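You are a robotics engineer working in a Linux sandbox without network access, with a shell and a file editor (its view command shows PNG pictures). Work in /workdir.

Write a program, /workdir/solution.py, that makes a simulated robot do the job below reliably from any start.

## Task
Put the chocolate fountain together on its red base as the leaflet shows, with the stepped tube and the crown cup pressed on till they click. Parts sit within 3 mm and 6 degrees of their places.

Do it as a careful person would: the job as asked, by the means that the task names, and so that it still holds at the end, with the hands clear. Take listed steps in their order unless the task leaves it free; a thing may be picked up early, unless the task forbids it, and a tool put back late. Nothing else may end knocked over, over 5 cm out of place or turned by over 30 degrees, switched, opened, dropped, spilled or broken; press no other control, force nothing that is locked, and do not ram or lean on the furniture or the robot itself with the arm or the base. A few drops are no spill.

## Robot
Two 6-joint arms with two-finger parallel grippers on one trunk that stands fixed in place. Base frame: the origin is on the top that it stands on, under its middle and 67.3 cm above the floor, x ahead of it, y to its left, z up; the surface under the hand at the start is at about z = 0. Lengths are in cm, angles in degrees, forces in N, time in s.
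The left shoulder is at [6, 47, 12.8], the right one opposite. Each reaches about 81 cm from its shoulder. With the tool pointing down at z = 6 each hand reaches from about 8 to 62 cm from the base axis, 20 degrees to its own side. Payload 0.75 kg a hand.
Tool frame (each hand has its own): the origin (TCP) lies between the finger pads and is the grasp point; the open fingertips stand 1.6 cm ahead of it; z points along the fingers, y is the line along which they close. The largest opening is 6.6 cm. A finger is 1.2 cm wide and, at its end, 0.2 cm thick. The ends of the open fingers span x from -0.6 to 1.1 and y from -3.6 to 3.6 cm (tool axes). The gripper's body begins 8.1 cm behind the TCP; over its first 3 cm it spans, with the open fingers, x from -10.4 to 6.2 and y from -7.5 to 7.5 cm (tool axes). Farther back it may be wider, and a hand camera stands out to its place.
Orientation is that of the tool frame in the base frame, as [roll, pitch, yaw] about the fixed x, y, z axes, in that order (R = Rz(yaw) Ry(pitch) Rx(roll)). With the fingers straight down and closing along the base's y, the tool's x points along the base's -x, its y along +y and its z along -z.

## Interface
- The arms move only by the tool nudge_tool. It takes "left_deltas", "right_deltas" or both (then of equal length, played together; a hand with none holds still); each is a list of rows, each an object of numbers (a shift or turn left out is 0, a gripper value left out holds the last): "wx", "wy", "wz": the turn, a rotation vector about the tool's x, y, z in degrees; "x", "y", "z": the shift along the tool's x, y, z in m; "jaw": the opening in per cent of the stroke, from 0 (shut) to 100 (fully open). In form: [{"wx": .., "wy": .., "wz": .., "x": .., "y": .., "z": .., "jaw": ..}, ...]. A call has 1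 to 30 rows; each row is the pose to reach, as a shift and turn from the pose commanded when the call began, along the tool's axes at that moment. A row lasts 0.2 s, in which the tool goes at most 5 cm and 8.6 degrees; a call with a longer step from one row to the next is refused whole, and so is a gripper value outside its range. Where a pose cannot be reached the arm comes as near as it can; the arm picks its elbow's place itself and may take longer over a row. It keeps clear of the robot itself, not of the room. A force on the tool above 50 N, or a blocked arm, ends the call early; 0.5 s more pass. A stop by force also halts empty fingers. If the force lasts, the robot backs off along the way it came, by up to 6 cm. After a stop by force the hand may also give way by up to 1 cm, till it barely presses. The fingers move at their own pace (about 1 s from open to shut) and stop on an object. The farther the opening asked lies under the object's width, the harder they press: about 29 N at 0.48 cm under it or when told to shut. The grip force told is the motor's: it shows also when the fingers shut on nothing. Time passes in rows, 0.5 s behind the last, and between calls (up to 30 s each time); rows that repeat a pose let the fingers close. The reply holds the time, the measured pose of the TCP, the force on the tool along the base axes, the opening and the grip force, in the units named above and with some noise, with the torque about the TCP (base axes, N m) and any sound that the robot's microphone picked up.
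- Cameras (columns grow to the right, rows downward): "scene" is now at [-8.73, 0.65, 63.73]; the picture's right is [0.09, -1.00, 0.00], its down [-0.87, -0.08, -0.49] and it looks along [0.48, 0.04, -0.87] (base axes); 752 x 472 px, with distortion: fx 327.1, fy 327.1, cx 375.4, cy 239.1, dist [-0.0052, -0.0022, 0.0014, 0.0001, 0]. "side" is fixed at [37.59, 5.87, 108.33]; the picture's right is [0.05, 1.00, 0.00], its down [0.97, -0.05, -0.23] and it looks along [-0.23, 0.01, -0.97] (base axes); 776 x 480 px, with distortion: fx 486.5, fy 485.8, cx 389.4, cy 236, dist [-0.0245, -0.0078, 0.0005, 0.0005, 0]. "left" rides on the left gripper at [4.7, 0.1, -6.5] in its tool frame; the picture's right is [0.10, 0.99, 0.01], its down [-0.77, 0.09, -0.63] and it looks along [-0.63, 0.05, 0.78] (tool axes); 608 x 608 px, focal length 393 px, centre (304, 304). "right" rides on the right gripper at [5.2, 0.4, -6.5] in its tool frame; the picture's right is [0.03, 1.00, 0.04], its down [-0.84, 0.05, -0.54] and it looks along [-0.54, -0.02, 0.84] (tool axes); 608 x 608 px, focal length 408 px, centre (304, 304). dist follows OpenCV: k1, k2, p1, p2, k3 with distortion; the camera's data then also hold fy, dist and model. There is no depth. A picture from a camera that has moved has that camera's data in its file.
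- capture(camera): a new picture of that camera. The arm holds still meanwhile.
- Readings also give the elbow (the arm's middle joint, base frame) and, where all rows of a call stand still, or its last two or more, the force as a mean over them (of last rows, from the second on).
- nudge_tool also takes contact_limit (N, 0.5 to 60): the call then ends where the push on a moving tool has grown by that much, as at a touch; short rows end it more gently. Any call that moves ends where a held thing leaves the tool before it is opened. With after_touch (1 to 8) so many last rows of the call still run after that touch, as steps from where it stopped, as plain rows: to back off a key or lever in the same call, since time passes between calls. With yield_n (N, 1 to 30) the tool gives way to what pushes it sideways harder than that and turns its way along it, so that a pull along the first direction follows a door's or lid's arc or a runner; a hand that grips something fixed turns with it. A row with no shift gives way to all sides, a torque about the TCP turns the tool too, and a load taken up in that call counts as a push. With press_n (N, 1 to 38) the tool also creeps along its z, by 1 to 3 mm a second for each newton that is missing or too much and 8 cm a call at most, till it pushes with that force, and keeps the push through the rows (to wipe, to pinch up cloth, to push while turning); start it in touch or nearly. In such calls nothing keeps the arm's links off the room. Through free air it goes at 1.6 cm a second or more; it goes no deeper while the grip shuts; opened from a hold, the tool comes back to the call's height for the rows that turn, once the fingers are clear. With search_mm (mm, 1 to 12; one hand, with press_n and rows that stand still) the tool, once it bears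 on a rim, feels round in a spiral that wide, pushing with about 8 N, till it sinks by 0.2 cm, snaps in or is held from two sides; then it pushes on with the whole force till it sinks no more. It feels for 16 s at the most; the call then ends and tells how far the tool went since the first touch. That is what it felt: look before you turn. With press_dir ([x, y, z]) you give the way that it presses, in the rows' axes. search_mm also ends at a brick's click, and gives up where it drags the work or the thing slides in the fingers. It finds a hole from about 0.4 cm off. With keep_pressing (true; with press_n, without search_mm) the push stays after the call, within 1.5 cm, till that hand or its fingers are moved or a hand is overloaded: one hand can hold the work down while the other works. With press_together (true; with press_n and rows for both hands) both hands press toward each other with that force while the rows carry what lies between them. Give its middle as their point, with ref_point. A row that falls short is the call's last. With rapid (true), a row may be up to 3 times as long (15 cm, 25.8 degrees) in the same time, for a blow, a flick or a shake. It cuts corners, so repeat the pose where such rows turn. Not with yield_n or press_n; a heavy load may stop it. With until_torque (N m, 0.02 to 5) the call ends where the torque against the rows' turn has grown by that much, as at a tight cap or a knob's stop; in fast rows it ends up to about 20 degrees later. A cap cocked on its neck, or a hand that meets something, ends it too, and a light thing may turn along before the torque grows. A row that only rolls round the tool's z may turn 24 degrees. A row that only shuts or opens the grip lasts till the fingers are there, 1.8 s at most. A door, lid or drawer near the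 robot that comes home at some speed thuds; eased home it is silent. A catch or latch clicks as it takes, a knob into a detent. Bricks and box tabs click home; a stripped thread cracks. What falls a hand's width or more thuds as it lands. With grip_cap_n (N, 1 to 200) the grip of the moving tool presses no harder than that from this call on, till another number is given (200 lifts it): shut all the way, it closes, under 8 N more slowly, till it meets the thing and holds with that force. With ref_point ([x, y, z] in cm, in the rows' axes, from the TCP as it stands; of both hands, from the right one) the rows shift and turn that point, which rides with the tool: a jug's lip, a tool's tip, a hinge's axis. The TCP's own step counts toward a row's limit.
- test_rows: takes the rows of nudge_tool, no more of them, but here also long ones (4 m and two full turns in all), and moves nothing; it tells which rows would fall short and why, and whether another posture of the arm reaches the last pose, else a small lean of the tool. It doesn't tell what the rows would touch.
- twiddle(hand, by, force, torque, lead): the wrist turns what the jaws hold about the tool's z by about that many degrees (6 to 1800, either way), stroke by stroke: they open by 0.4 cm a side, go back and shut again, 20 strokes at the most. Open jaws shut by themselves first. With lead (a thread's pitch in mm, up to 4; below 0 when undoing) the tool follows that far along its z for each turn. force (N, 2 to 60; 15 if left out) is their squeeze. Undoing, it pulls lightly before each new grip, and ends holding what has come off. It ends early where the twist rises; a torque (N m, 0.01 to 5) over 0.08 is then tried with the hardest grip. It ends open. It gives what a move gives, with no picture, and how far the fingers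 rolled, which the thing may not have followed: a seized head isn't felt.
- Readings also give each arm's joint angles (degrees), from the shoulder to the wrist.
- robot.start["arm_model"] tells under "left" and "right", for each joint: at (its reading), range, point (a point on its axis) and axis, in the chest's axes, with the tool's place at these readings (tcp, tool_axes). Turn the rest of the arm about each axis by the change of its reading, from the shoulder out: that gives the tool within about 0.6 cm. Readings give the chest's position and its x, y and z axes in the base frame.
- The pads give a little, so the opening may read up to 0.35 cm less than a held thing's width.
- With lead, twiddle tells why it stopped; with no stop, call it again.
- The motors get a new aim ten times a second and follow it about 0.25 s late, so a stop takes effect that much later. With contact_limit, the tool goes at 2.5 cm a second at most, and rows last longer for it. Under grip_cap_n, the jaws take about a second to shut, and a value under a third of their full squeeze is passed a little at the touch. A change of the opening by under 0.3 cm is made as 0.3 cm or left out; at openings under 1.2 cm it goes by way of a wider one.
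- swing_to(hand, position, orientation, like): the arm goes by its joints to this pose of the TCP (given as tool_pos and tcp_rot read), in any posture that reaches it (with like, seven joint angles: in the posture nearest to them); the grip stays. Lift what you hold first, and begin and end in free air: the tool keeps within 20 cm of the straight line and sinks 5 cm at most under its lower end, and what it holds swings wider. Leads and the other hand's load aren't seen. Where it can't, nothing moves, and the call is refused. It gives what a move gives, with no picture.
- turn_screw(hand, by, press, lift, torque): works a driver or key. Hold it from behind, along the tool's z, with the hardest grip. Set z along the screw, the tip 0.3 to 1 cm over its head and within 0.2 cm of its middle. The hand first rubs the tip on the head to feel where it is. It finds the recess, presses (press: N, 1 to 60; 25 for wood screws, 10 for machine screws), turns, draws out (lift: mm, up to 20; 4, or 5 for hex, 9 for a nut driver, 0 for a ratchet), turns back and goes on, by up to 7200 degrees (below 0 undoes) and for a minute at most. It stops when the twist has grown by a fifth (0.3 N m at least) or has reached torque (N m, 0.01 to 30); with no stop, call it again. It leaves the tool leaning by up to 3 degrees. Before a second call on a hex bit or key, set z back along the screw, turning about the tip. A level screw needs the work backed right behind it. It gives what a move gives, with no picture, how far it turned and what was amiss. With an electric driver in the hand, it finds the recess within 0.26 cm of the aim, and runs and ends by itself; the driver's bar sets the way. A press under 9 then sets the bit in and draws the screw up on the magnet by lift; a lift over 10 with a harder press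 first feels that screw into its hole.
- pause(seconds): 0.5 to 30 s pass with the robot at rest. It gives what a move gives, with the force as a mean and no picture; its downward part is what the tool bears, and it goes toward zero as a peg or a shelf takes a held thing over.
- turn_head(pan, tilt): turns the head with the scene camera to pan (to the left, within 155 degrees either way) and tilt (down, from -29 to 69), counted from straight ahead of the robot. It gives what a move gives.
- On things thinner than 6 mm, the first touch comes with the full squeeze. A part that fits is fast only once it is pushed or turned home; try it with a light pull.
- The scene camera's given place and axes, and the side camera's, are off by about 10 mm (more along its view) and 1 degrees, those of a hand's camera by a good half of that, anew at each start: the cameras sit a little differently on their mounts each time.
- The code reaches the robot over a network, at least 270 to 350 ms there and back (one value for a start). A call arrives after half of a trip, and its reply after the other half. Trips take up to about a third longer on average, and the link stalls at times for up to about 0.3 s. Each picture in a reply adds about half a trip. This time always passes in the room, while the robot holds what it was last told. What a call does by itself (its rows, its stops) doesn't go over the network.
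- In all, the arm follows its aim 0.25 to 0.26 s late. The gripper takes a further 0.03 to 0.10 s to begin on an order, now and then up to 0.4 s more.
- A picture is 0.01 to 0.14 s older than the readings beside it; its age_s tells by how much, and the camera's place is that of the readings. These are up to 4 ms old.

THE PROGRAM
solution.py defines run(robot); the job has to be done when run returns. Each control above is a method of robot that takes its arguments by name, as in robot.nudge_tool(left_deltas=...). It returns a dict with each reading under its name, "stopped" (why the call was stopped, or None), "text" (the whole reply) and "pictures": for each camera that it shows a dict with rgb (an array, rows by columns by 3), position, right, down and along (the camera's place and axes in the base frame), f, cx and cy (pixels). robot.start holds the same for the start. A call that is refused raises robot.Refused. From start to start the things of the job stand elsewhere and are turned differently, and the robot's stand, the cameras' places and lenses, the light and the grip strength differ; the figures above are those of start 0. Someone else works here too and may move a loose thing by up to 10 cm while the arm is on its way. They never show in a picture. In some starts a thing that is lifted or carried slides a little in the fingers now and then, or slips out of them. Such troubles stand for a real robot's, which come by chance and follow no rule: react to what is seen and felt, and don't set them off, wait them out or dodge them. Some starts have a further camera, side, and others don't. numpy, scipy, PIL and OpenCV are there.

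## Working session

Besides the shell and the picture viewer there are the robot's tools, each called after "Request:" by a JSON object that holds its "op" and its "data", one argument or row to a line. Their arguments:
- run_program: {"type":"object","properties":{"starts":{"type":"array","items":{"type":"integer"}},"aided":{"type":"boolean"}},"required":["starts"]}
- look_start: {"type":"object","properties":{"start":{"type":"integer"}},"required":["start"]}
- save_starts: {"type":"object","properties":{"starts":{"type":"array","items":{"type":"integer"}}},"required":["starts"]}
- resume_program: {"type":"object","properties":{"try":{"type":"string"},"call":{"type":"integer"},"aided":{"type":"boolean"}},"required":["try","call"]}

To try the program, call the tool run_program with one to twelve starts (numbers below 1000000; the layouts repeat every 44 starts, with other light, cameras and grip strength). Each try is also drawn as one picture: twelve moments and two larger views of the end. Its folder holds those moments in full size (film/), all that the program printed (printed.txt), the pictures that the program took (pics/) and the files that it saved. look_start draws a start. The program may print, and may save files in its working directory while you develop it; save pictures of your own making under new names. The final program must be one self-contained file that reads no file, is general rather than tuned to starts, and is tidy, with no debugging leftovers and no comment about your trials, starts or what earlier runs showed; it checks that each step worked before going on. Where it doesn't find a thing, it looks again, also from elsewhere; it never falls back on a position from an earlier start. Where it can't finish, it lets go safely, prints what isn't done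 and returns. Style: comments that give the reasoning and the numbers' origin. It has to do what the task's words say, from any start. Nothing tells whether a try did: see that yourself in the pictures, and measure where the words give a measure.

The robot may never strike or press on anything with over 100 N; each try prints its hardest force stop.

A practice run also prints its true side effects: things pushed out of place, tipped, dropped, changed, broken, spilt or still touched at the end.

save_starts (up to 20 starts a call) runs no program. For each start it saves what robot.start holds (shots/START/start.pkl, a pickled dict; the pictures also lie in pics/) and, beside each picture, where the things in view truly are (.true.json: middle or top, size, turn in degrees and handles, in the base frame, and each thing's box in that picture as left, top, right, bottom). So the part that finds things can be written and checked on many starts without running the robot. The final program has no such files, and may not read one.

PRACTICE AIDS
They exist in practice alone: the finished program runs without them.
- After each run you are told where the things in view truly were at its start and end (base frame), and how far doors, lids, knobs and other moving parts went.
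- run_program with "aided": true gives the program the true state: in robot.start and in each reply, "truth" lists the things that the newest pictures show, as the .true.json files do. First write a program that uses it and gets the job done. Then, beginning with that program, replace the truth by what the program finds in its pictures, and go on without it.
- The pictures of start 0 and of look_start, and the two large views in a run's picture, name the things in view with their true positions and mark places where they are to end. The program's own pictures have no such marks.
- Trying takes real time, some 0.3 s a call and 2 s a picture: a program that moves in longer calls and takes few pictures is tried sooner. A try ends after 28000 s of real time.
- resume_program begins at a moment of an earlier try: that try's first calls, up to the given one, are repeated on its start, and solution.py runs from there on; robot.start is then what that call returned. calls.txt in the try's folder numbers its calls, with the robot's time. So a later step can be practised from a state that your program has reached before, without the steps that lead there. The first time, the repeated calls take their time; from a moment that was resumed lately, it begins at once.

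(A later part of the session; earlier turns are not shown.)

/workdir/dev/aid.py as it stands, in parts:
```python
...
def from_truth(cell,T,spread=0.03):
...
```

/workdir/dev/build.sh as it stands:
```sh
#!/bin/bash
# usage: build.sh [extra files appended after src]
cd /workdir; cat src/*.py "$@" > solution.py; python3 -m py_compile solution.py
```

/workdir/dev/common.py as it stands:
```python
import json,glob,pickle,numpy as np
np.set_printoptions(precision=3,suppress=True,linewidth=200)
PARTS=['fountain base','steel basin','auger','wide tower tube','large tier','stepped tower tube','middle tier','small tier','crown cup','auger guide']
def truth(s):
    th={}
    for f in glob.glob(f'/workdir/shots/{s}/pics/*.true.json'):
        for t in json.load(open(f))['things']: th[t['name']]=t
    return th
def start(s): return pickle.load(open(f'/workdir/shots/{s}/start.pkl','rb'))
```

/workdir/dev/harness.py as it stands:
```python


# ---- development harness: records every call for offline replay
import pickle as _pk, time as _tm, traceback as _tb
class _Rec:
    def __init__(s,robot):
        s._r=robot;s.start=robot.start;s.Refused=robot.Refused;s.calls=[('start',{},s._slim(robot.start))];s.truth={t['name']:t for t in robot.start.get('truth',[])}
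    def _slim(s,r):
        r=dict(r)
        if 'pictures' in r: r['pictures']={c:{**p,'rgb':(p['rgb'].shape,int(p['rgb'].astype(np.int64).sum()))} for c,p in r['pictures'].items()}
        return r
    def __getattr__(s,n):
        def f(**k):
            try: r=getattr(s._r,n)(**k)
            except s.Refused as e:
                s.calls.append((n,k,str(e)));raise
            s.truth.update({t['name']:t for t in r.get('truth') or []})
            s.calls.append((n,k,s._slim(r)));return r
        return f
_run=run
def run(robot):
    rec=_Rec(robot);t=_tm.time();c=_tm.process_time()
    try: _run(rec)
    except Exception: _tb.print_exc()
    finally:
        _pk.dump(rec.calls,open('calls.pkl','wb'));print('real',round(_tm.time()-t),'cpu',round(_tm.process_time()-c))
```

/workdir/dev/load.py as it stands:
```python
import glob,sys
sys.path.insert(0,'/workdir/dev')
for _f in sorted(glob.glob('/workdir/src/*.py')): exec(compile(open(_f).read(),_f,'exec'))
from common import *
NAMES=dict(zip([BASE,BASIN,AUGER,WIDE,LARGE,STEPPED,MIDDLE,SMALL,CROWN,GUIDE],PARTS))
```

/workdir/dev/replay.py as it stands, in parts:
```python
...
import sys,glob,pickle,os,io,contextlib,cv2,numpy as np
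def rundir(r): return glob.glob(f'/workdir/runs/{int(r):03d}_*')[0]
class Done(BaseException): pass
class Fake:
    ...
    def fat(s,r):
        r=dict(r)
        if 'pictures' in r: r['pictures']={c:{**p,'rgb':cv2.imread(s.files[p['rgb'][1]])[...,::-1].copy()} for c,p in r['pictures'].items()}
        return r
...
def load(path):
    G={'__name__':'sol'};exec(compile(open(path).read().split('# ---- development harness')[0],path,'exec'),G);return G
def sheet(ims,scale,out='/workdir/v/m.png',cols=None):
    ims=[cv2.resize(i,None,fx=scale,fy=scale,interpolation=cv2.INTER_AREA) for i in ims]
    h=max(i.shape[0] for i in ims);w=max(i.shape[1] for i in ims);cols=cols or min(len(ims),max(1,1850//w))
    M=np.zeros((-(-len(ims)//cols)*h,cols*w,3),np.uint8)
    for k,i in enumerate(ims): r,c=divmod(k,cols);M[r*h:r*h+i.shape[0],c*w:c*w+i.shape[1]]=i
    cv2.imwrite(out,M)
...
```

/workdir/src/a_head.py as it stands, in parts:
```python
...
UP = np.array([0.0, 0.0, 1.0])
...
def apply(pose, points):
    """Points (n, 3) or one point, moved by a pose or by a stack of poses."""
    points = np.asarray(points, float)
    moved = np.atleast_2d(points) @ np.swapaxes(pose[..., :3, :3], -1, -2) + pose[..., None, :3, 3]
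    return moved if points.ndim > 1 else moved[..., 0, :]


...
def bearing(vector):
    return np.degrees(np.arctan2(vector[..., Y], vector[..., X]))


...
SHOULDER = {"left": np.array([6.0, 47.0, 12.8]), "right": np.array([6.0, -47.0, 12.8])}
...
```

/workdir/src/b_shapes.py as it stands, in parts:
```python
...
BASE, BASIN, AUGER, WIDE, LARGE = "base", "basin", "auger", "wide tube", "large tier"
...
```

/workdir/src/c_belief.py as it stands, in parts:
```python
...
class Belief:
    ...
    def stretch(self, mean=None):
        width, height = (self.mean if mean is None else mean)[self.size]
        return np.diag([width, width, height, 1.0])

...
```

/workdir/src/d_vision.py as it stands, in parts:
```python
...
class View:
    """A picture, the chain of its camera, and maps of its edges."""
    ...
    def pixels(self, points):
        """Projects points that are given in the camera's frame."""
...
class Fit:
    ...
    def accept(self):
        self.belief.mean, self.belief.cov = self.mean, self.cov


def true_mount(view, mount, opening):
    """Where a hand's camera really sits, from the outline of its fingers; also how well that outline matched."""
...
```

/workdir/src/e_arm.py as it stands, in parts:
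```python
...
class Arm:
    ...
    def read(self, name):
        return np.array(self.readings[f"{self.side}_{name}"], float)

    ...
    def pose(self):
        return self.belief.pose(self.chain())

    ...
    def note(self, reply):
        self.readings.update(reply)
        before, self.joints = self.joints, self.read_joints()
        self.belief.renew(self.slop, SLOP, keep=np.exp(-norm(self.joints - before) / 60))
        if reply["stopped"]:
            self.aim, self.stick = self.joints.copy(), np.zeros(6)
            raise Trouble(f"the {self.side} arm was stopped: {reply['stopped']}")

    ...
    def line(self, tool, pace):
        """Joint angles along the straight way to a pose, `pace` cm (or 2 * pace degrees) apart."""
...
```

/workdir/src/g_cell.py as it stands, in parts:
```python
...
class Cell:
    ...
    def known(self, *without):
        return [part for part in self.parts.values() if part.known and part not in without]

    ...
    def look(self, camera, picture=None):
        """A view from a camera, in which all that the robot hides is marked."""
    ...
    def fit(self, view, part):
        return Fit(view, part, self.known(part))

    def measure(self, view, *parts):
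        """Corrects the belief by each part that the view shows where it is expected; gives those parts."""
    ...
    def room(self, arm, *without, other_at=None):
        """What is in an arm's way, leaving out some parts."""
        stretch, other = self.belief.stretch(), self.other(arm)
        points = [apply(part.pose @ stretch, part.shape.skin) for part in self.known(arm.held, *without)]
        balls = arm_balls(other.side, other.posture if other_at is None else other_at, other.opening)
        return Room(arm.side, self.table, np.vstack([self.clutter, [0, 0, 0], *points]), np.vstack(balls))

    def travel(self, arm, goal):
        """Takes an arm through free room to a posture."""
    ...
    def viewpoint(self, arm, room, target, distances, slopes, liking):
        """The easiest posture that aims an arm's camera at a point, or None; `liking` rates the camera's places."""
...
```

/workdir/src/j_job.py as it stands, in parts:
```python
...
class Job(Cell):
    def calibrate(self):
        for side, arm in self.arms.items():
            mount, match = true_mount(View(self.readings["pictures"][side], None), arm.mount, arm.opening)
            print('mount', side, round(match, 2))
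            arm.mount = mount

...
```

View /workdir/v/m.png

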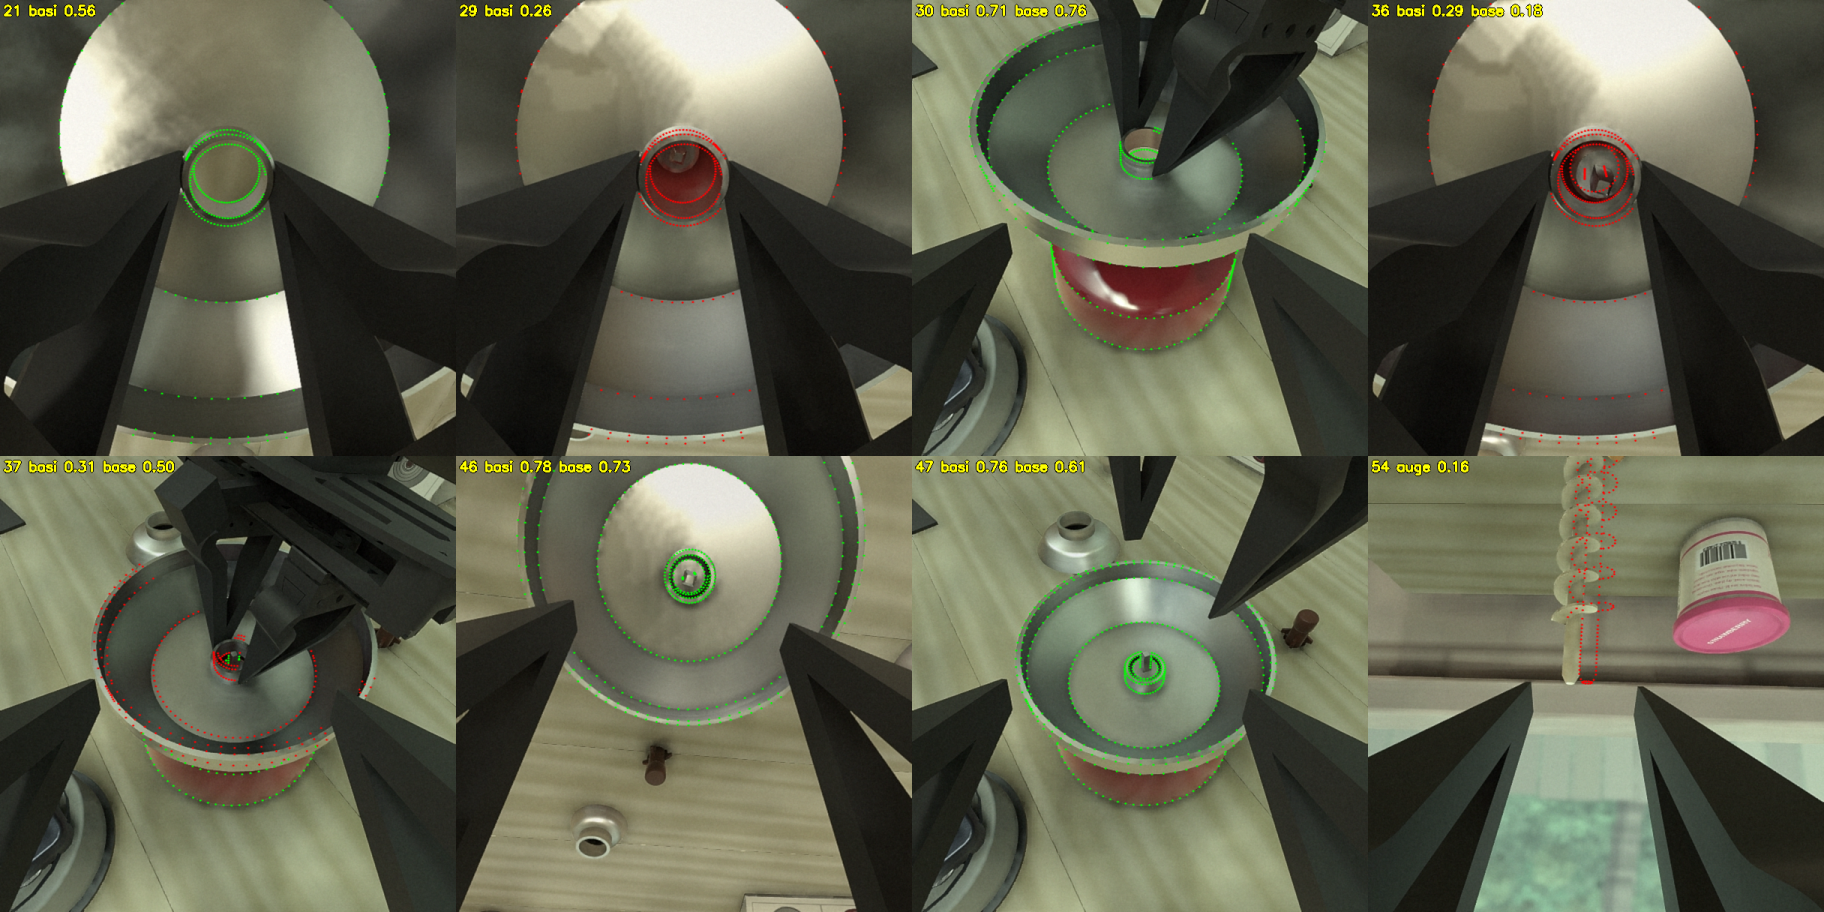

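```bash
cd /workdir && cat > dev/run1.py <<'E'
np.set_printoptions(precision=2,suppress=True,linewidth=200)
def run(robot):
    j=Job(robot);j.calibrate();from_truth(j,robot.truth,.05)
    for a in j.arms.values():
        s=-np.sign(SHOULDER[a.side][Y])
        for q in ([35,0,-12,0,112,0],[90,-35,5,0,105,0],[45,-35,5,0,105,0],[0,-35,5,0,105,0]):
            j.travel(a,np.array(q,float)*[s,1,1,1,1,1]);j.look(a.side)
    for pan in(-30,30,0):
        robot.turn_head(pan=pan,tilt=58);j.look('scene')
    from_truth(j,robot.truth,.05)
    a=j.arms['right'];p=j.parts[AUGER];t=apply(p.pose,UP*9)
    for d,sl,w in((22,45,1),(17,15,-1)):
        g=j.viewpoint(a,j.room(a),t,(d,),(sl,),lambda P:1.2+w*(P-t)[:,1]/d)
        if g is not None: j.travel(a,g);j.look('right')
E
dev/build.sh dev/aid.py dev/run1.py dev/harness.py
```

```text
(no output)
```

Request:
{"op": "run_program", "data": {
  "starts": [35,0,3,6,9,11,12,23,25,29,40,42],
  "aided": true
}}

```text
start 35: the program ran to its end; ended at 48 s after 38 calls; force stops 0; side effects: none; picture: runs/010_start35/film.png
truly, at the start (base frame, cm): fountain base middle [16.5, -2.2, 4.1], turned 159.0 degrees; steel basin middle [46.0, 14.4, 1.7], turned -132.0 degrees; auger middle [46.3, -41.6, 9.1], turned -123.0 degrees; wide tower tube middle [5.1, -23.2, 3.7], turned 146.0 degrees; large tier middle [27.3, 20.3, 1.3], turned -113.0 degrees; middle tier middle [20.6, -40.4, 1.2], turned -113.0 degrees; small tier middle [43.1, -14.1, 1.0], turned 95.0 degrees; auger guide middle [33.5, -6.2, 1.5], turned -75.0 degrees; stepped tower tube middle [27.1, -26.9, 1.3], turned -38.0 degrees; crown cup middle [43.9, 32.7, 0.9], turned -24.0 degrees; jar of sprinkles middle [46.8, 47.7, 4.6], turned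 88.0 degrees; leaflet middle [69.3, 20.6, 11.9], turned -99.0 degrees; drying peg middle [47.0, -40.5, 1.0], turned -48.0 degrees
truly, at the end (base frame, cm): fountain base middle [16.5, -2.2, 4.1], turned 159.0 degrees; steel basin middle [46.0, 14.4, 1.7], turned -132.0 degrees; auger middle [46.3, -41.6, 9.1], turned -123.0 degrees; wide tower tube middle [5.1, -23.2, 3.7], turned 146.0 degrees; large tier middle [27.3, 20.3, 1.3], turned -113.0 degrees; middle tier middle [20.6, -40.4, 1.2], turned -113.0 degrees; small tier middle [43.1, -14.1, 1.0], turned 95.0 degrees; auger guide middle [33.5, -6.2, 1.5], turned -75.0 degrees; stepped tower tube middle [27.1, -26.9, 1.3], turned -38.0 degrees; crown cup middle [43.9, 32.7, 0.9], turned -24.0 degrees; drying peg middle [47.0, -40.5, 1.0], turned -48.0 degrees; pint of strawberry ice cream middle [61.8, -32.7, 4.2], turned 149.0 degrees; jar of sprinkles middle [46.8, 47.7, 4.6], turned 88.0 degrees; bottle of water middle [63.9, -10.4, 9.1], turned -85.0 degrees
mount left 0.79
mount right 0.8
real 41 cpu 2

start 0: the program ran to its end; ended at 49 s after 39 calls; force stops 0; side effects: none; picture: runs/010_start0/film.png
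truly, at the start (base frame, cm): fountain base middle [14.9, 1.2, 4.8], turned -93.0 degrees; steel basin middle [39.9, 0.7, 2.2], turned -107.0 degrees; auger middle [21.9, -25.8, 10.3], turned 81.0 degrees; wide tower tube middle [29.3, -12.3, 4.4], turned -54.0 degrees; large tier middle [6.8, 28.9, 1.8], turned 56.0 degrees; middle tier middle [11.3, -31.3, 1.7], turned 90.0 degrees; small tier middle [35.2, -26.8, 1.5], turned -59.0 degrees; auger guide middle [20.9, 36.8, 2.0], turned -176.0 degrees; stepped tower tube middle [14.8, -14.4, 1.8], turned 179.0 degrees; crown cup middle [24.9, 47.2, 1.3], turned -133.0 degrees; paperback middle [25.1, 19.6, 7.0], turned -103.0 degrees; drying peg middle [21.9, -25.8, 1.4], turned -72.0 degrees; leaflet middle [43.9, 32.6, 11.7], turned -84.0 degrees
truly, at the end (base frame, cm): fountain base middle [14.9, 1.2, 4.8], turned -93.0 degrees; steel basin middle [39.9, 0.7, 2.2], turned -107.0 degrees; auger middle [21.9, -25.8, 10.3], turned 81.0 degrees; wide tower tube middle [29.3, -12.3, 4.4], turned -54.0 degrees; large tier middle [6.8, 28.9, 1.8], turned 56.0 degrees; middle tier middle [11.3, -31.3, 1.7], turned 90.0 degrees; small tier middle [35.2, -26.8, 1.5], turned -59.0 degrees; auger guide middle [20.9, 36.8, 2.0], turned -176.0 degrees; stepped tower tube middle [14.8, -14.4, 1.8], turned 179.0 degrees; crown cup middle [24.9, 47.2, 1.3], turned -133.0 degrees; drying peg middle [21.9, -25.8, 1.4], turned -72.0 degrees; leaflet middle [43.9, 32.6, 11.7], turned -84.0 degrees; paperback middle [25.1, 19.6, 7.0], turned -103.0 degrees
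mount left 0.8
mount right 0.8
real 43 cpu 2

start 3: the program ran to its end; ended at 53 s after 40 calls; force stops 0; side effects: none; picture: runs/010_start3/film.png
truly, at the start (base frame, cm): fountain base middle [36.0, -4.5, 4.2], turned 93.0 degrees; steel basin middle [24.1, 22.0, 1.8], turned 158.0 degrees; auger middle [29.4, -29.7, 9.3], turned -80.0 degrees; wide tower tube middle [21.0, -5.6, 3.8], turned 23.0 degrees; large tier middle [40.7, 15.8, 1.4], turned -86.0 degrees; middle tier middle [18.1, -35.7, 1.3], turned -81.0 degrees; small tier middle [46.8, -28.2, 1.2], turned 25.0 degrees; auger guide middle [27.8, 40.0, 1.6], turned 152.0 degrees; stepped tower tube middle [24.1, -19.4, 1.5], turned -175.0 degrees; crown cup middle [39.9, 28.6, 1.0], turned -122.0 degrees; drying peg middle [31.1, -29.5, 1.1], turned -111.0 degrees; can of lime seltzer middle [58.9, -6.2, 5.5], turned -2.0 degrees; clogged air filter middle [40.6, -51.0, 8.6], turned 121.0 degrees; leaflet middle [61.2, 31.8, 12.6], turned -99.0 degrees
truly, at the end (base frame, cm): fountain base middle [36.0, -4.5, 4.2], turned 93.0 degrees; steel basin middle [24.1, 22.0, 1.8], turned 158.0 degrees; auger middle [29.4, -29.7, 9.3], turned -80.0 degrees; wide tower tube middle [21.0, -5.6, 3.8], turned 23.0 degrees; large tier middle [40.7, 15.8, 1.4], turned -86.0 degrees; middle tier middle [18.1, -35.7, 1.3], turned -81.0 degrees; small tier middle [46.8, -28.2, 1.2], turned 25.0 degrees; auger guide middle [27.8, 40.0, 1.6], turned 152.0 degrees; stepped tower tube middle [24.1, -19.4, 1.5], turned -175.0 degrees; crown cup middle [39.9, 28.6, 1.0], turned -122.0 degrees; drying peg middle [31.1, -29.5, 1.1], turned -111.0 degrees; clogged air filter middle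 [40.6, -51.0, 8.6], turned 121.0 degrees; paperback middle [41.0, 51.8, 6.8], turned -42.0 degrees
mount left 0.79
mount right 0.79
real 47 cpu 2

start 6: the program ran to its end; ended at 52 s after 40 calls; force stops 0; side effects: none; picture: runs/010_start6/film.png
truly, at the start (base frame, cm): fountain base middle [45.7, -7.2, 4.3], turned 60.0 degrees; steel basin middle [23.5, 32.8, 1.7], turned 68.0 degrees; auger middle [31.3, -35.2, 9.7], turned 34.0 degrees; wide tower tube middle [27.8, -19.8, 3.9], turned -98.0 degrees; large tier middle [17.2, 13.7, 1.3], turned 83.0 degrees; middle tier middle [41.8, -32.1, 1.2], turned 134.0 degrees; small tier middle [35.8, 13.5, 1.1], turned -39.0 degrees; auger guide middle [47.0, -44.8, 1.5], turned 141.0 degrees; stepped tower tube middle [10.7, -28.6, 1.2], turned -123.0 degrees; crown cup middle [37.6, 28.4, 0.9], turned -159.0 degrees; jar of sprinkles middle [27.1, -1.3, 4.5], turned -164.0 degrees; drying peg middle [32.6, -35.3, 1.0], turned -86.0 degrees; cream can middle [59.9, -30.4, 5.4], turned -75.0 degrees; clogged air filter middle [61.4, -49.7, 8.4], turned 60.0 degrees; leaflet middle [51.9, 32.1, 11.7], turned -91.0 degrees
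truly, at the end (base frame, cm): fountain base middle [45.7, -7.2, 4.3], turned 60.0 degrees; steel basin middle [23.5, 32.8, 1.7], turned 68.0 degrees; auger middle [31.3, -35.2, 9.7], turned 34.0 degrees; wide tower tube middle [27.8, -19.8, 3.9], turned -98.0 degrees; large tier middle [17.2, 13.7, 1.3], turned 83.0 degrees; middle tier middle [41.8, -32.1, 1.2], turned 134.0 degrees; small tier middle [35.8, 13.5, 1.1], turned -39.0 degrees; auger guide middle [47.0, -44.8, 1.5], turned 141.0 degrees; stepped tower tube middle [10.7, -28.6, 1.2], turned -123.0 degrees; crown cup middle [37.6, 28.4, 0.9], turned -159.0 degrees; drying peg middle [32.6, -35.3, 1.0], turned -86.0 degrees; clogged air filter middle [61.4, -49.7, 8.4], turned 60.0 degrees; cream can middle [59.9, -30.4, 5.4], turned -75.0 degrees; leaflet middle [51.9, 32.1, 11.7], turned -91.0 degrees
mount left 0.8
mount right 0.78
real 49 cpu 2

start 9: the program ran to its end; ended at 51 s after 39 calls; force stops 0; side effects: none; picture: runs/010_start9/film.png
truly, at the start (base frame, cm): fountain base middle [49.5, -3.4, 4.5], turned 99.0 degrees; steel basin middle [46.3, 13.9, 1.9], turned -84.0 degrees; auger middle [64.6, -17.9, 9.8], turned 29.0 degrees; wide tower tube middle [10.0, -2.5, 4.1], turned -156.0 degrees; large tier middle [24.5, -23.2, 1.6], turned 133.0 degrees; middle tier middle [21.0, 26.2, 1.4], turned -60.0 degrees; small tier middle [28.4, 7.6, 1.3], turned 70.0 degrees; auger guide middle [28.1, 56.6, 1.8], turned 56.0 degrees; stepped tower tube middle [54.1, -19.7, 1.5], turned 87.0 degrees; crown cup middle [40.0, 24.7, 1.1], turned -68.0 degrees; cream can middle [50.3, -36.6, 5.6], turned -7.0 degrees; drying peg middle [63.3, -19.0, 1.2],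 turned -87.0 degrees
truly, at the end (base frame, cm): fountain base middle [49.5, -3.4, 4.5], turned 99.0 degrees; steel basin middle [46.3, 13.9, 1.9], turned -84.0 degrees; auger middle [64.6, -17.9, 9.8], turned 29.0 degrees; wide tower tube middle [10.0, -2.5, 4.1], turned -156.0 degrees; large tier middle [24.5, -23.2, 1.6], turned 133.0 degrees; middle tier middle [21.0, 26.2, 1.4], turned -60.0 degrees; small tier middle [28.4, 7.6, 1.3], turned 70.0 degrees; auger guide middle [28.1, 56.6, 1.8], turned 56.0 degrees; stepped tower tube middle [54.1, -19.7, 1.5], turned 87.0 degrees; crown cup middle [40.0, 24.7, 1.1], turned -68.0 degrees; drying peg middle [63.3, -19.0, 1.2], turned -87.0 degrees; cream can middle [50.3, -36.6, 5.6], turned -7.0 degrees
mount left 0.8
mount right 0.79
real 47 cpu 2

start 11: the program ran to its end; ended at 48 s after 39 calls; force stops 0; side effects: none; picture: runs/010_start11/film.png
truly, at the start (base frame, cm): fountain base middle [55.9, 4.1, 3.9], turned -128.0 degrees; steel basin middle [34.1, 34.5, 1.3], turned 67.0 degrees; auger middle [49.3, -29.0, 9.2], turned -49.0 degrees; wide tower tube middle [31.9, -15.4, 3.5], turned 28.0 degrees; large tier middle [22.6, -36.4, 0.9], turned -173.0 degrees; middle tier middle [52.3, 29.1, 0.8], turned -119.0 degrees; small tier middle [44.3, -19.3, 0.7], turned -136.0 degrees; auger guide middle [52.2, 54.6, 1.1], turned -135.0 degrees; stepped tower tube middle [16.4, -17.5, 1.1], turned 21.0 degrees; crown cup middle [37.5, 7.8, 0.5], turned 12.0 degrees; drying peg middle [47.8, -30.2, 0.6], turned -133.0 degrees; clogged air filter middle [57.7, -47.0, 8.4], turned 3.0 degrees; leaflet middle [73.4, 38.0, 11.5], turned -103.0 degrees
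truly, at the end (base frame, cm): fountain base middle [55.9, 4.1, 3.9], turned -128.0 degrees; steel basin middle [34.1, 34.5, 1.3], turned 67.0 degrees; auger middle [49.3, -29.0, 9.2], turned -49.0 degrees; wide tower tube middle [31.9, -15.4, 3.5], turned 28.0 degrees; large tier middle [22.6, -36.4, 0.9], turned -173.0 degrees; middle tier middle [52.3, 29.1, 0.8], turned -119.0 degrees; small tier middle [44.3, -19.3, 0.7], turned -136.0 degrees; auger guide middle [52.2, 54.6, 1.1], turned -135.0 degrees; stepped tower tube middle [16.4, -17.5, 1.1], turned 21.0 degrees; crown cup middle [37.5, 7.8, 0.5], turned 12.0 degrees; drying peg middle [47.8, -30.2, 0.6], turned -133.0 degrees; clogged air filter middle [57.7, -47.0, 8.4], turned 3.0 degrees
mount left 0.79
mount right 0.79
real 44 cpu 1

start 12: the program ran to its end; ended at 51 s after 38 calls; force stops 0; side effects: none; picture: runs/010_start12/film.png
truly, at the start (base frame, cm): fountain base middle [16.4, -27.7, 3.7], turned 26.0 degrees; steel basin middle [29.1, -5.5, 1.3], turned -99.0 degrees; auger middle [43.1, -41.9, 8.8], turned 85.0 degrees; wide tower tube middle [24.9, 14.1, 3.3], turned 55.0 degrees; large tier middle [45.1, -3.2, 0.9], turned -77.0 degrees; middle tier middle [37.6, 20.3, 0.8], turned -153.0 degrees; small tier middle [63.5, -11.6, 0.6], turned 40.0 degrees; auger guide middle [31.5, 44.2, 1.1], turned -180.0 degrees; stepped tower tube middle [4.0, 17.8, 0.9], turned -112.0 degrees; crown cup middle [41.5, -16.5, 0.4], turned -38.0 degrees; drying peg middle [43.2, -40.6, 0.5], turned -98.0 degrees; leaflet middle [52.0, 32.3, 12.7], turned -76.0 degrees
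truly, at the end (base frame, cm): fountain base middle [16.4, -27.7, 3.7], turned 26.0 degrees; steel basin middle [29.1, -5.5, 1.3], turned -99.0 degrees; auger middle [43.1, -41.9, 8.8], turned 85.0 degrees; wide tower tube middle [24.9, 14.1, 3.3], turned 55.0 degrees; large tier middle [45.1, -3.2, 0.9], turned -77.0 degrees; middle tier middle [37.6, 20.3, 0.8], turned -153.0 degrees; small tier middle [63.5, -11.6, 0.6], turned 40.0 degrees; auger guide middle [31.5, 44.2, 1.1], turned -180.0 degrees; stepped tower tube middle [4.0, 17.8, 0.9], turned -112.0 degrees; crown cup middle [41.5, -16.5, 0.4], turned -38.0 degrees; drying peg middle [43.2, -40.6, 0.5], turned -98.0 degrees; leaflet middle [52.0, 32.3, 12.7], turned -76.0 degrees
mount left 0.79
mount right 0.51
real 41 cpu 2

start 23: the program ran to its end; ended at 50 s after 39 calls; force stops 0; side effects: none; picture: runs/010_start23/film.png
truly, at the start (base frame, cm): fountain base middle [37.0, -5.5, 4.1], turned -100.0 degrees; steel basin middle [18.5, 28.4, 1.7], turned 95.0 degrees; auger middle [32.3, -42.8, 9.3], turned -11.0 degrees; wide tower tube middle [24.7, 6.6, 3.7], turned -18.0 degrees; large tier middle [37.2, 10.9, 1.3], turned -76.0 degrees; middle tier middle [44.4, -27.5, 1.2], turned 174.0 degrees; small tier middle [18.0, -1.2, 1.0], turned -159.0 degrees; auger guide middle [50.8, 22.2, 1.5], turned 70.0 degrees; stepped tower tube middle [58.1, -9.7, 1.3], turned 113.0 degrees; crown cup middle [49.3, 12.5, 0.8], turned -150.0 degrees; bottle of water middle [27.9, -23.9, 9.0], turned -81.0 degrees; leaflet middle [66.7, 16.8, 11.9], turned -93.0 degrees; drying peg middle [33.5, -44.1, 0.9], turned -133.0 degrees
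truly, at the end (base frame, cm): fountain base middle [37.0, -5.5, 4.1], turned -100.0 degrees; steel basin middle [18.5, 28.4, 1.7], turned 95.0 degrees; auger middle [32.3, -42.8, 9.3], turned -11.0 degrees; wide tower tube middle [24.7, 6.6, 3.7], turned -18.0 degrees; large tier middle [37.2, 10.9, 1.3], turned -76.0 degrees; middle tier middle [44.4, -27.5, 1.2], turned 174.0 degrees; small tier middle [18.0, -1.2, 1.0], turned -159.0 degrees; auger guide middle [50.8, 22.2, 1.5], turned 70.0 degrees; stepped tower tube middle [58.1, -9.7, 1.3], turned 113.0 degrees; crown cup middle [49.3, 12.5, 0.8], turned -150.0 degrees; drying peg middle [33.5, -44.1, 0.9], turned -133.0 degrees; bottle of water middle [27.9, -23.9, 9.0], turned -81.0 degrees
mount left 0.8
mount right 0.8
real 45 cpu 2

start 25: the program ran to its end; ended at 50 s after 40 calls; force stops 0; side effects: none; picture: runs/010_start25/film.png
truly, at the start (base frame, cm): fountain base middle [42.4, 13.6, 4.4], turned -94.0 degrees; steel basin middle [32.0, 39.7, 1.7], turned -24.0 degrees; auger middle [41.2, -25.5, 9.8], turned -131.0 degrees; wide tower tube middle [45.3, -7.3, 3.9], turned 19.0 degrees; large tier middle [57.8, 26.8, 1.4], turned -69.0 degrees; middle tier middle [20.1, -6.0, 1.2], turned 57.0 degrees; small tier middle [61.8, -4.7, 1.1], turned 1.0 degrees; auger guide middle [59.7, 9.6, 1.6], turned 136.0 degrees; stepped tower tube middle [30.3, 20.9, 1.5], turned 32.0 degrees; crown cup middle [62.0, 49.9, 0.9], turned -69.0 degrees; drying peg middle [42.8, -26.9, 1.0], turned -109.0 degrees
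truly, at the end (base frame, cm): fountain base middle [42.4, 13.6, 4.4], turned -94.0 degrees; steel basin middle [32.0, 39.7, 1.7], turned -24.0 degrees; auger middle [41.2, -25.5, 9.8], turned -131.0 degrees; wide tower tube middle [45.3, -7.3, 3.9], turned 19.0 degrees; large tier middle [57.8, 26.8, 1.4], turned -69.0 degrees; middle tier middle [20.1, -6.0, 1.2], turned 57.0 degrees; small tier middle [61.8, -4.7, 1.1], turned 1.0 degrees; auger guide middle [59.7, 9.6, 1.6], turned 136.0 degrees; stepped tower tube middle [30.3, 20.9, 1.5], turned 32.0 degrees; crown cup middle [62.0, 49.9, 0.9], turned -69.0 degrees; drying peg middle [42.8, -26.9, 1.0], turned -109.0 degrees
mount left 0.8
mount right 0.8
real 46 cpu 2

start 29: the program ran to its end; ended at 46 s after 39 calls; force stops 0; side effects: none; picture: runs/010_start29/film.png
truly, at the start (base frame, cm): fountain base middle [39.8, 9.7, 4.4], turned 118.0 degrees; steel basin middle [17.8, 28.0, 2.0], turned -92.0 degrees; auger middle [51.6, -20.2, 9.5], turned -168.0 degrees; wide tower tube middle [49.8, -5.7, 4.0], turned 135.0 degrees; large tier middle [46.2, 27.8, 1.6], turned -66.0 degrees; middle tier middle [33.2, -9.1, 1.5], turned 64.0 degrees; small tier middle [18.2, -4.6, 1.4], turned 20.0 degrees; auger guide middle [27.5, 41.0, 1.8], turned 61.0 degrees; stepped tower tube middle [18.6, 9.3, 1.7], turned -175.0 degrees; crown cup middle [38.8, 42.9, 1.2], turned 96.0 degrees; drying peg middle [53.0, -22.1, 1.3], turned -103.0 degrees; pint of strawberry ice cream middle [36.2, -37.2, 4.5], turned 97.0 degrees; bottle of water middle [53.0, -36.6, 9.4], turned 132.0 degrees; leaflet middle [61.6, 33.9, 12.1], turned -83.0 degrees; box of waffle mix middle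 [70.8, -17.0, 9.4], turned -95.0 degrees
truly, at the end (base frame, cm): fountain base middle [39.8, 9.7, 4.4], turned 118.0 degrees; steel basin middle [17.8, 28.0, 2.0], turned -92.0 degrees; auger middle [51.6, -20.2, 9.5], turned -168.0 degrees; wide tower tube middle [49.8, -5.7, 4.0], turned 135.0 degrees; large tier middle [46.2, 27.8, 1.6], turned -66.0 degrees; middle tier middle [33.2, -9.1, 1.5], turned 64.0 degrees; small tier middle [18.2, -4.6, 1.4], turned 20.0 degrees; auger guide middle [27.5, 41.0, 1.8], turned 61.0 degrees; stepped tower tube middle [18.6, 9.3, 1.7], turned -175.0 degrees; crown cup middle [38.8, 42.9, 1.2], turned 96.0 degrees; drying peg middle [53.0, -22.1, 1.3], turned -103.0 degrees; bottle of water middle [53.0, -36.6, 9.4], turned 132.0 degrees; pint of strawberry ice cream middle [36.2, -37.2, 4.5], turned 97.0 degrees; box of waffle mix middle [70.8, -17.0, 9.4], turned -95.0 degrees
mount left 0.8
mount right 0.8
real 37 cpu 2

start 40: the program ran to its end; ended at 49 s after 39 calls; force stops 0; side effects: none; picture: runs/010_start40/film.png
truly, at the start (base frame, cm): fountain base middle [33.7, -3.6, 4.3], turned 0.0 degrees; steel basin middle [15.1, 19.6, 1.9], turned 9.0 degrees; auger middle [47.8, -37.0, 9.5], turned -46.0 degrees; wide tower tube middle [18.1, 1.3, 3.9], turned 172.0 degrees; large tier middle [51.2, 5.6, 1.5], turned 29.0 degrees; middle tier middle [36.5, -17.2, 1.4], turned 1.0 degrees; small tier middle [25.2, 30.0, 1.2], turned 169.0 degrees; auger guide middle [31.1, 11.7, 1.7], turned -22.0 degrees; stepped tower tube middle [13.8, -8.7, 1.5], turned 37.0 degrees; crown cup middle [56.7, -10.0, 1.1], turned -83.0 degrees; paperback middle [18.7, -30.7, 7.4],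 turned 164.0 degrees; bottle of water middle [53.3, -25.2, 9.2], turned -39.0 degrees; leaflet middle [49.1, 36.9, 11.9], turned -70.0 degrees; drying peg middle [46.8, -37.9, 1.2], turned -93.0 degrees; can of lime seltzer middle [37.8, -46.1, 5.6], turned 125.0 degrees
truly, at the end (base frame, cm): fountain base middle [33.7, -3.6, 4.3], turned 0.0 degrees; steel basin middle [15.1, 19.6, 1.9], turned 9.0 degrees; auger middle [47.8, -37.0, 9.5], turned -46.0 degrees; wide tower tube middle [18.1, 1.3, 3.9], turned 172.0 degrees; large tier middle [51.2, 5.6, 1.5], turned 29.0 degrees; middle tier middle [36.5, -17.2, 1.4], turned 1.0 degrees; small tier middle [25.2, 30.0, 1.2], turned 169.0 degrees; auger guide middle [31.1, 11.7, 1.7], turned -22.0 degrees; stepped tower tube middle [13.8, -8.7, 1.5], turned 37.0 degrees; crown cup middle [56.7, -10.0, 1.1], turned -83.0 degrees; can of lime seltzer middle [37.8, -46.1, 5.6], turned 125.0 degrees; drying peg middle [46.8, -37.9, 1.2], turned -93.0 degrees; bottle of water middle [53.3, -25.2, 9.2], turned -39.0 degrees; paperback middle [18.7, -30.7, 7.4], turned 164.0 degrees; leaflet middle [49.1, 36.9, 11.9], turned -70.0 degrees
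mount left 0.79
mount right 0.8
real 45 cpu 2

start 42: the program ran to its end; ended at 52 s after 39 calls; force stops 0; side effects: none; picture: runs/010_start42/film.png
truly, at the start (base frame, cm): fountain base middle [31.2, 2.0, 4.3], turned 109.0 degrees; steel basin middle [20.1, 22.3, 1.6], turned 5.0 degrees; auger middle [37.5, -31.9, 9.8], turned -151.0 degrees; wide tower tube middle [43.8, 8.0, 3.8], turned 21.0 degrees; large tier middle [53.0, -9.0, 1.2], turned 9.0 degrees; middle tier middle [50.1, -22.8, 1.1], turned -143.0 degrees; small tier middle [17.3, -28.8, 0.9], turned 76.0 degrees; auger guide middle [30.4, 37.1, 1.4], turned 132.0 degrees; stepped tower tube middle [31.1, -18.6, 1.3], turned 166.0 degrees; crown cup middle [9.4, 33.1, 0.7], turned -134.0 degrees; pint of strawberry ice cream middle [40.5, -48.1, 4.0], turned 90.0 degrees; leaflet middle [54.9, 37.1, 12.1], turned -83.0 degrees; drying peg middle [38.3, -30.6, 0.8], turned -90.0 degrees; box of waffle mix middle [64.8, -40.5, 9.0], turned 7.0 degrees
truly, at the end (base frame, cm): fountain base middle [31.2, 2.0, 4.3], turned 109.0 degrees; steel basin middle [20.1, 22.3, 1.6], turned 5.0 degrees; auger middle [37.5, -31.9, 9.8], turned -151.0 degrees; wide tower tube middle [43.8, 8.0, 3.8], turned 21.0 degrees; large tier middle [53.0, -9.0, 1.2], turned 9.0 degrees; middle tier middle [50.1, -22.8, 1.1], turned -143.0 degrees; small tier middle [17.3, -28.8, 0.9], turned 76.0 degrees; auger guide middle [30.4, 37.1, 1.4], turned 132.0 degrees; stepped tower tube middle [31.1, -18.6, 1.3], turned 166.0 degrees; crown cup middle [9.4, 33.1, 0.7], turned -134.0 degrees; pint of strawberry ice cream middle [40.5, -48.1, 4.0], turned 90.0 degrees; drying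 peg middle [38.3, -30.6, 0.8], turned -90.0 degrees; box of waffle mix middle [64.8, -40.5, 9.0], turned 7.0 degrees; leaflet middle [54.9, 37.1, 12.1], turned -83.0 degrees
mount left 0.8
mount right 0.79
real 43 cpu 2
```

```bash
cd /workdir && python3 - <<'E'
p='dev/replay.py';s=open(p).read()
s=s.replace("""def rundir(r): return glob.glob(f'/workdir/runs/{int(r):03d}_*')[0]""","""def rundir(r):
    r,_,s=str(r).partition('.');return glob.glob(f'/workdir/runs/{int(r):03d}_'+(f'start{s}' if s else '*'))[0]""")
open(p,'w').write(s)
E
cat > dev/data.py <<'E'
from load import *
from replay import Fake,rundir,sheet
exec(open('/workdir/dev/aid.py').read())
S10=[35,0,3,6,9,11,12,23,25,29,40,42]
def views(run):
    """a Job fed with a recorded run, its views (camera,view) and the truth"""
    R=Fake(rundir(run));j=Job(R);V=[];T=dict(R.truth);best={}
    for side,a in j.arms.items():
        for n,k,r in R.rec:
            if isinstance(r,dict) and side in r.get('pictures',{}):
                m,q=true_mount(View(R.fat(r)['pictures'][side],None),a.mount,a.opening)
                if q>.7: a.mount=m;break
    for n,k,r in R.rec[1:]:
        if isinstance(r,str): continue
        T.update({t['name']:t for t in r.get('truth') or []})
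        if n=='capture': V.append((k['camera'],j.look(k['camera'],R.fat(r)['pictures'][k['camera']])))
        else:
            for a in j.arms.values(): a.note(r)
    return j,V,T
def draw(im,f,r=10):
    for u in f.pixels: cv2.circle(im,tuple((u*16).round().astype(int).tolist()),r,(0,255,0) if f.good else (0,0,255),-1,cv2.LINE_AA,4)
def bgr(v): return v.rgb[...,::-1].astype(np.uint8).copy()
E
cat > dev/t3.py <<'E'
from data import *
j,V,T=views('10.'+sys.argv[1]);from_truth(j,T);ims=[]
for c,v in V:
    im=bgr(v);im[v.clear==0]//=2;o=[]
    for p in j.known():
        f=j.fit(v,p);o.append('  - ' if f.score is None else f'{f.score:.2f}')
        if f.good: f.accept()
        if f.score is not None: draw(im,f)
    print(c[:1],*o);ims.append(cv2.resize(im,(608,381)) if c=='scene' else im)
sheet(ims[:10]+ims[11:],.72)
E
python3 dev/t3.py 40 && echo ok
```

```text
l   -    -    -    -  0.90   -    -  0.89 0.73   - 
l 0.79 0.74   -  0.63   -  0.46   -    -    -  0.64
l 0.77 0.76 0.32 0.65 0.86   -    -    -  0.59 0.65
l   -    -    -    -    -    -    -    -    -    - 
r   -    -    -    -  0.79   -  0.73   -  0.71   - 
r 0.78 0.80   -  0.64 0.75 0.58 0.85 0.74   -  0.59
r 0.66   -  0.32 0.52 0.68 0.65 0.81   -  0.59   - 
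r   -    -  0.33   -    -    -    -    -    -    - 
s 0.81 0.70 0.30 0.54 0.80 0.29 0.75 0.80 0.58 0.66
s 0.84 0.70   -  0.46 0.79 0.31 0.78 0.69 0.58 0.64
s 0.82 0.70 0.25 0.52 0.74 0.27 0.75 0.75 0.61 0.64
r   -    -  0.47   -    -    -    -    -    -    - 
r 0.55   -  0.42   -  0.31   -  0.76 0.46 0.04   - 
ok
```

View /workdir/v/m.png

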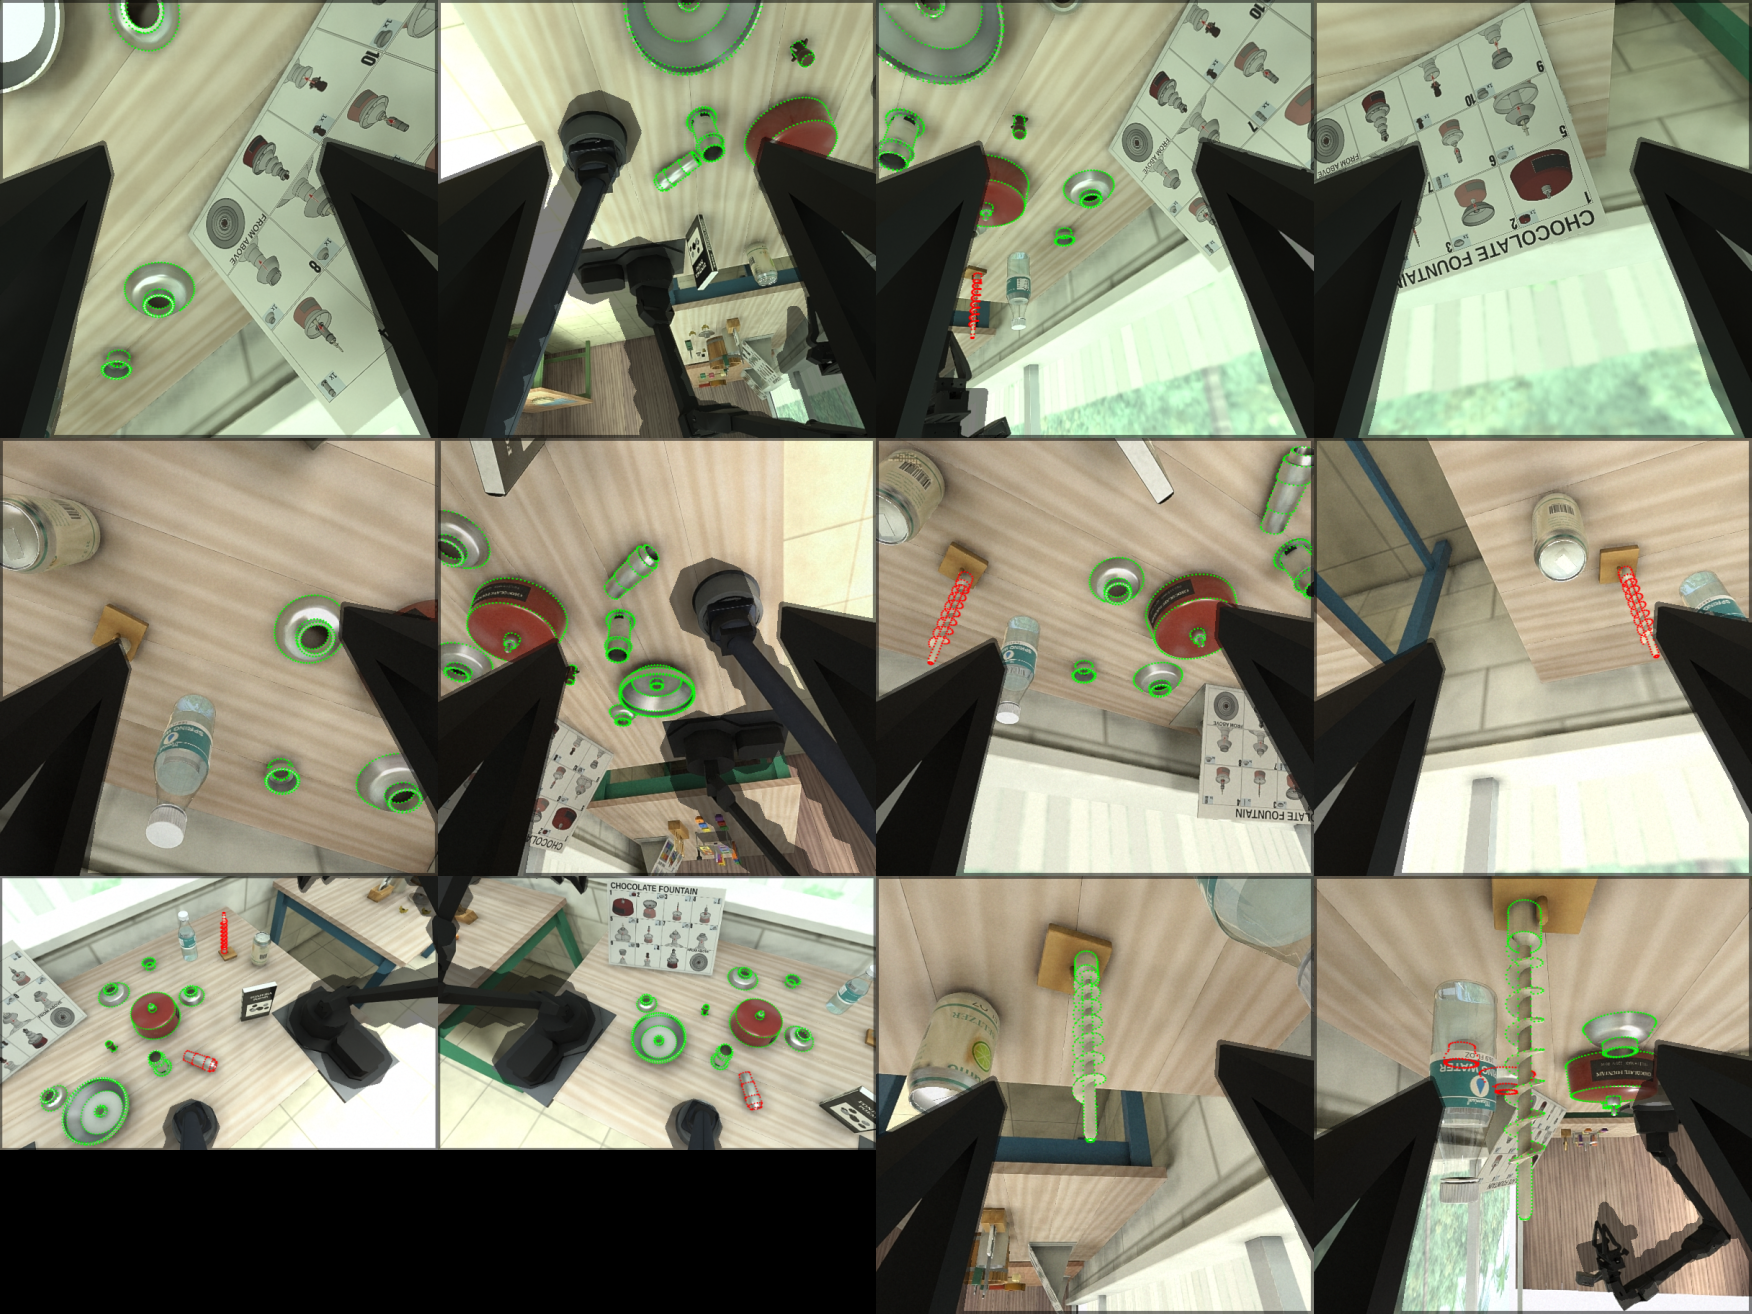

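```bash
cd /workdir && cat > dev/t4.py <<'E'
from data import *
out=[]
for s in S10:
    j,V,T=views(f'10.{s}');from_truth(j,T)
    for c,v in V: j.measure(v,*j.known(j.parts[AUGER]))
    for k,(c,v) in enumerate(V):
        out.append(dict(s=s,k=k,c=c,cam=j.belief.pose(v.chain),rgb=v.rgb.astype(np.uint8),clear=v.clear,f=v.focal,cc=v.centre,dist=v.dist,stretch=j.belief.stretch(),poses={p.name:p.pose for p in j.known()}))
    print(s,j.belief.mean[j.belief.size])
pickle.dump(out,open('/tmp/cal10.pkl','wb'))
E
cat > dev/cal.py <<'E'
from data import *
CAL=pickle.load(open('/tmp/cal10.pkl','rb'))
def mk(o):
    v=View(dict(rgb=o['rgb'],f=o['f'][0],fy=o['f'][1],cx=o['cc'][0]+.5,cy=o['cc'][1]+.5,dist=o['dist']),[o['cam']]);v.clear=o['clear'];return v
def rect(o,name,R,z0,z1,k=48):
    v=mk(o);M=inv(o['cam'])@o['poses'][name]@o['stretch'];eye=inv(M)[:3,3];side=np.cross(UP,eye);side/=norm(side)
    r,z=np.meshgrid(np.arange(-R,R,1/k),np.arange(z1,z0,-1/k));P=r[...,None]*side+z[...,None]*UP
    im=cv2.remap(bgr(v),v.pixels(apply(M,P)).astype(np.float32),None,cv2.INTER_CUBIC)
    for h in range(int(z0)+1,int(z1)+1): y=int((z1-h)*k);cv2.line(im,(0,y),(12,y),(0,0,255));cv2.putText(im,str(h),(14,y+4),0,.35,(0,0,255))
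    cv2.putText(im,f'{bearing(eye):.0f}',(40,12),0,.4,(255,0,0))
    return im
E
python3 dev/t4.py && python3 - <<'E'
import sys;sys.path.insert(0,'/workdir/dev')
from cal import *
sheet([rect(o,AUGER,2,-1,19.5) for o in CAL if o['k']==12][:9],1);print('ok')
E
```

```text
35 [0.875 0.88 ]
0 [0.924 0.955]
3 [0.928 0.88 ]
6 [0.863 0.94 ]
9 [0.879 0.921]
11 [0.989 0.93 ]
12 [0.886 0.887]
23 [0.914 0.903]
25 [1.013 0.949]
29 [0.899 0.885]
40 [0.902 0.896]
42 [0.999 0.954]
ok
```

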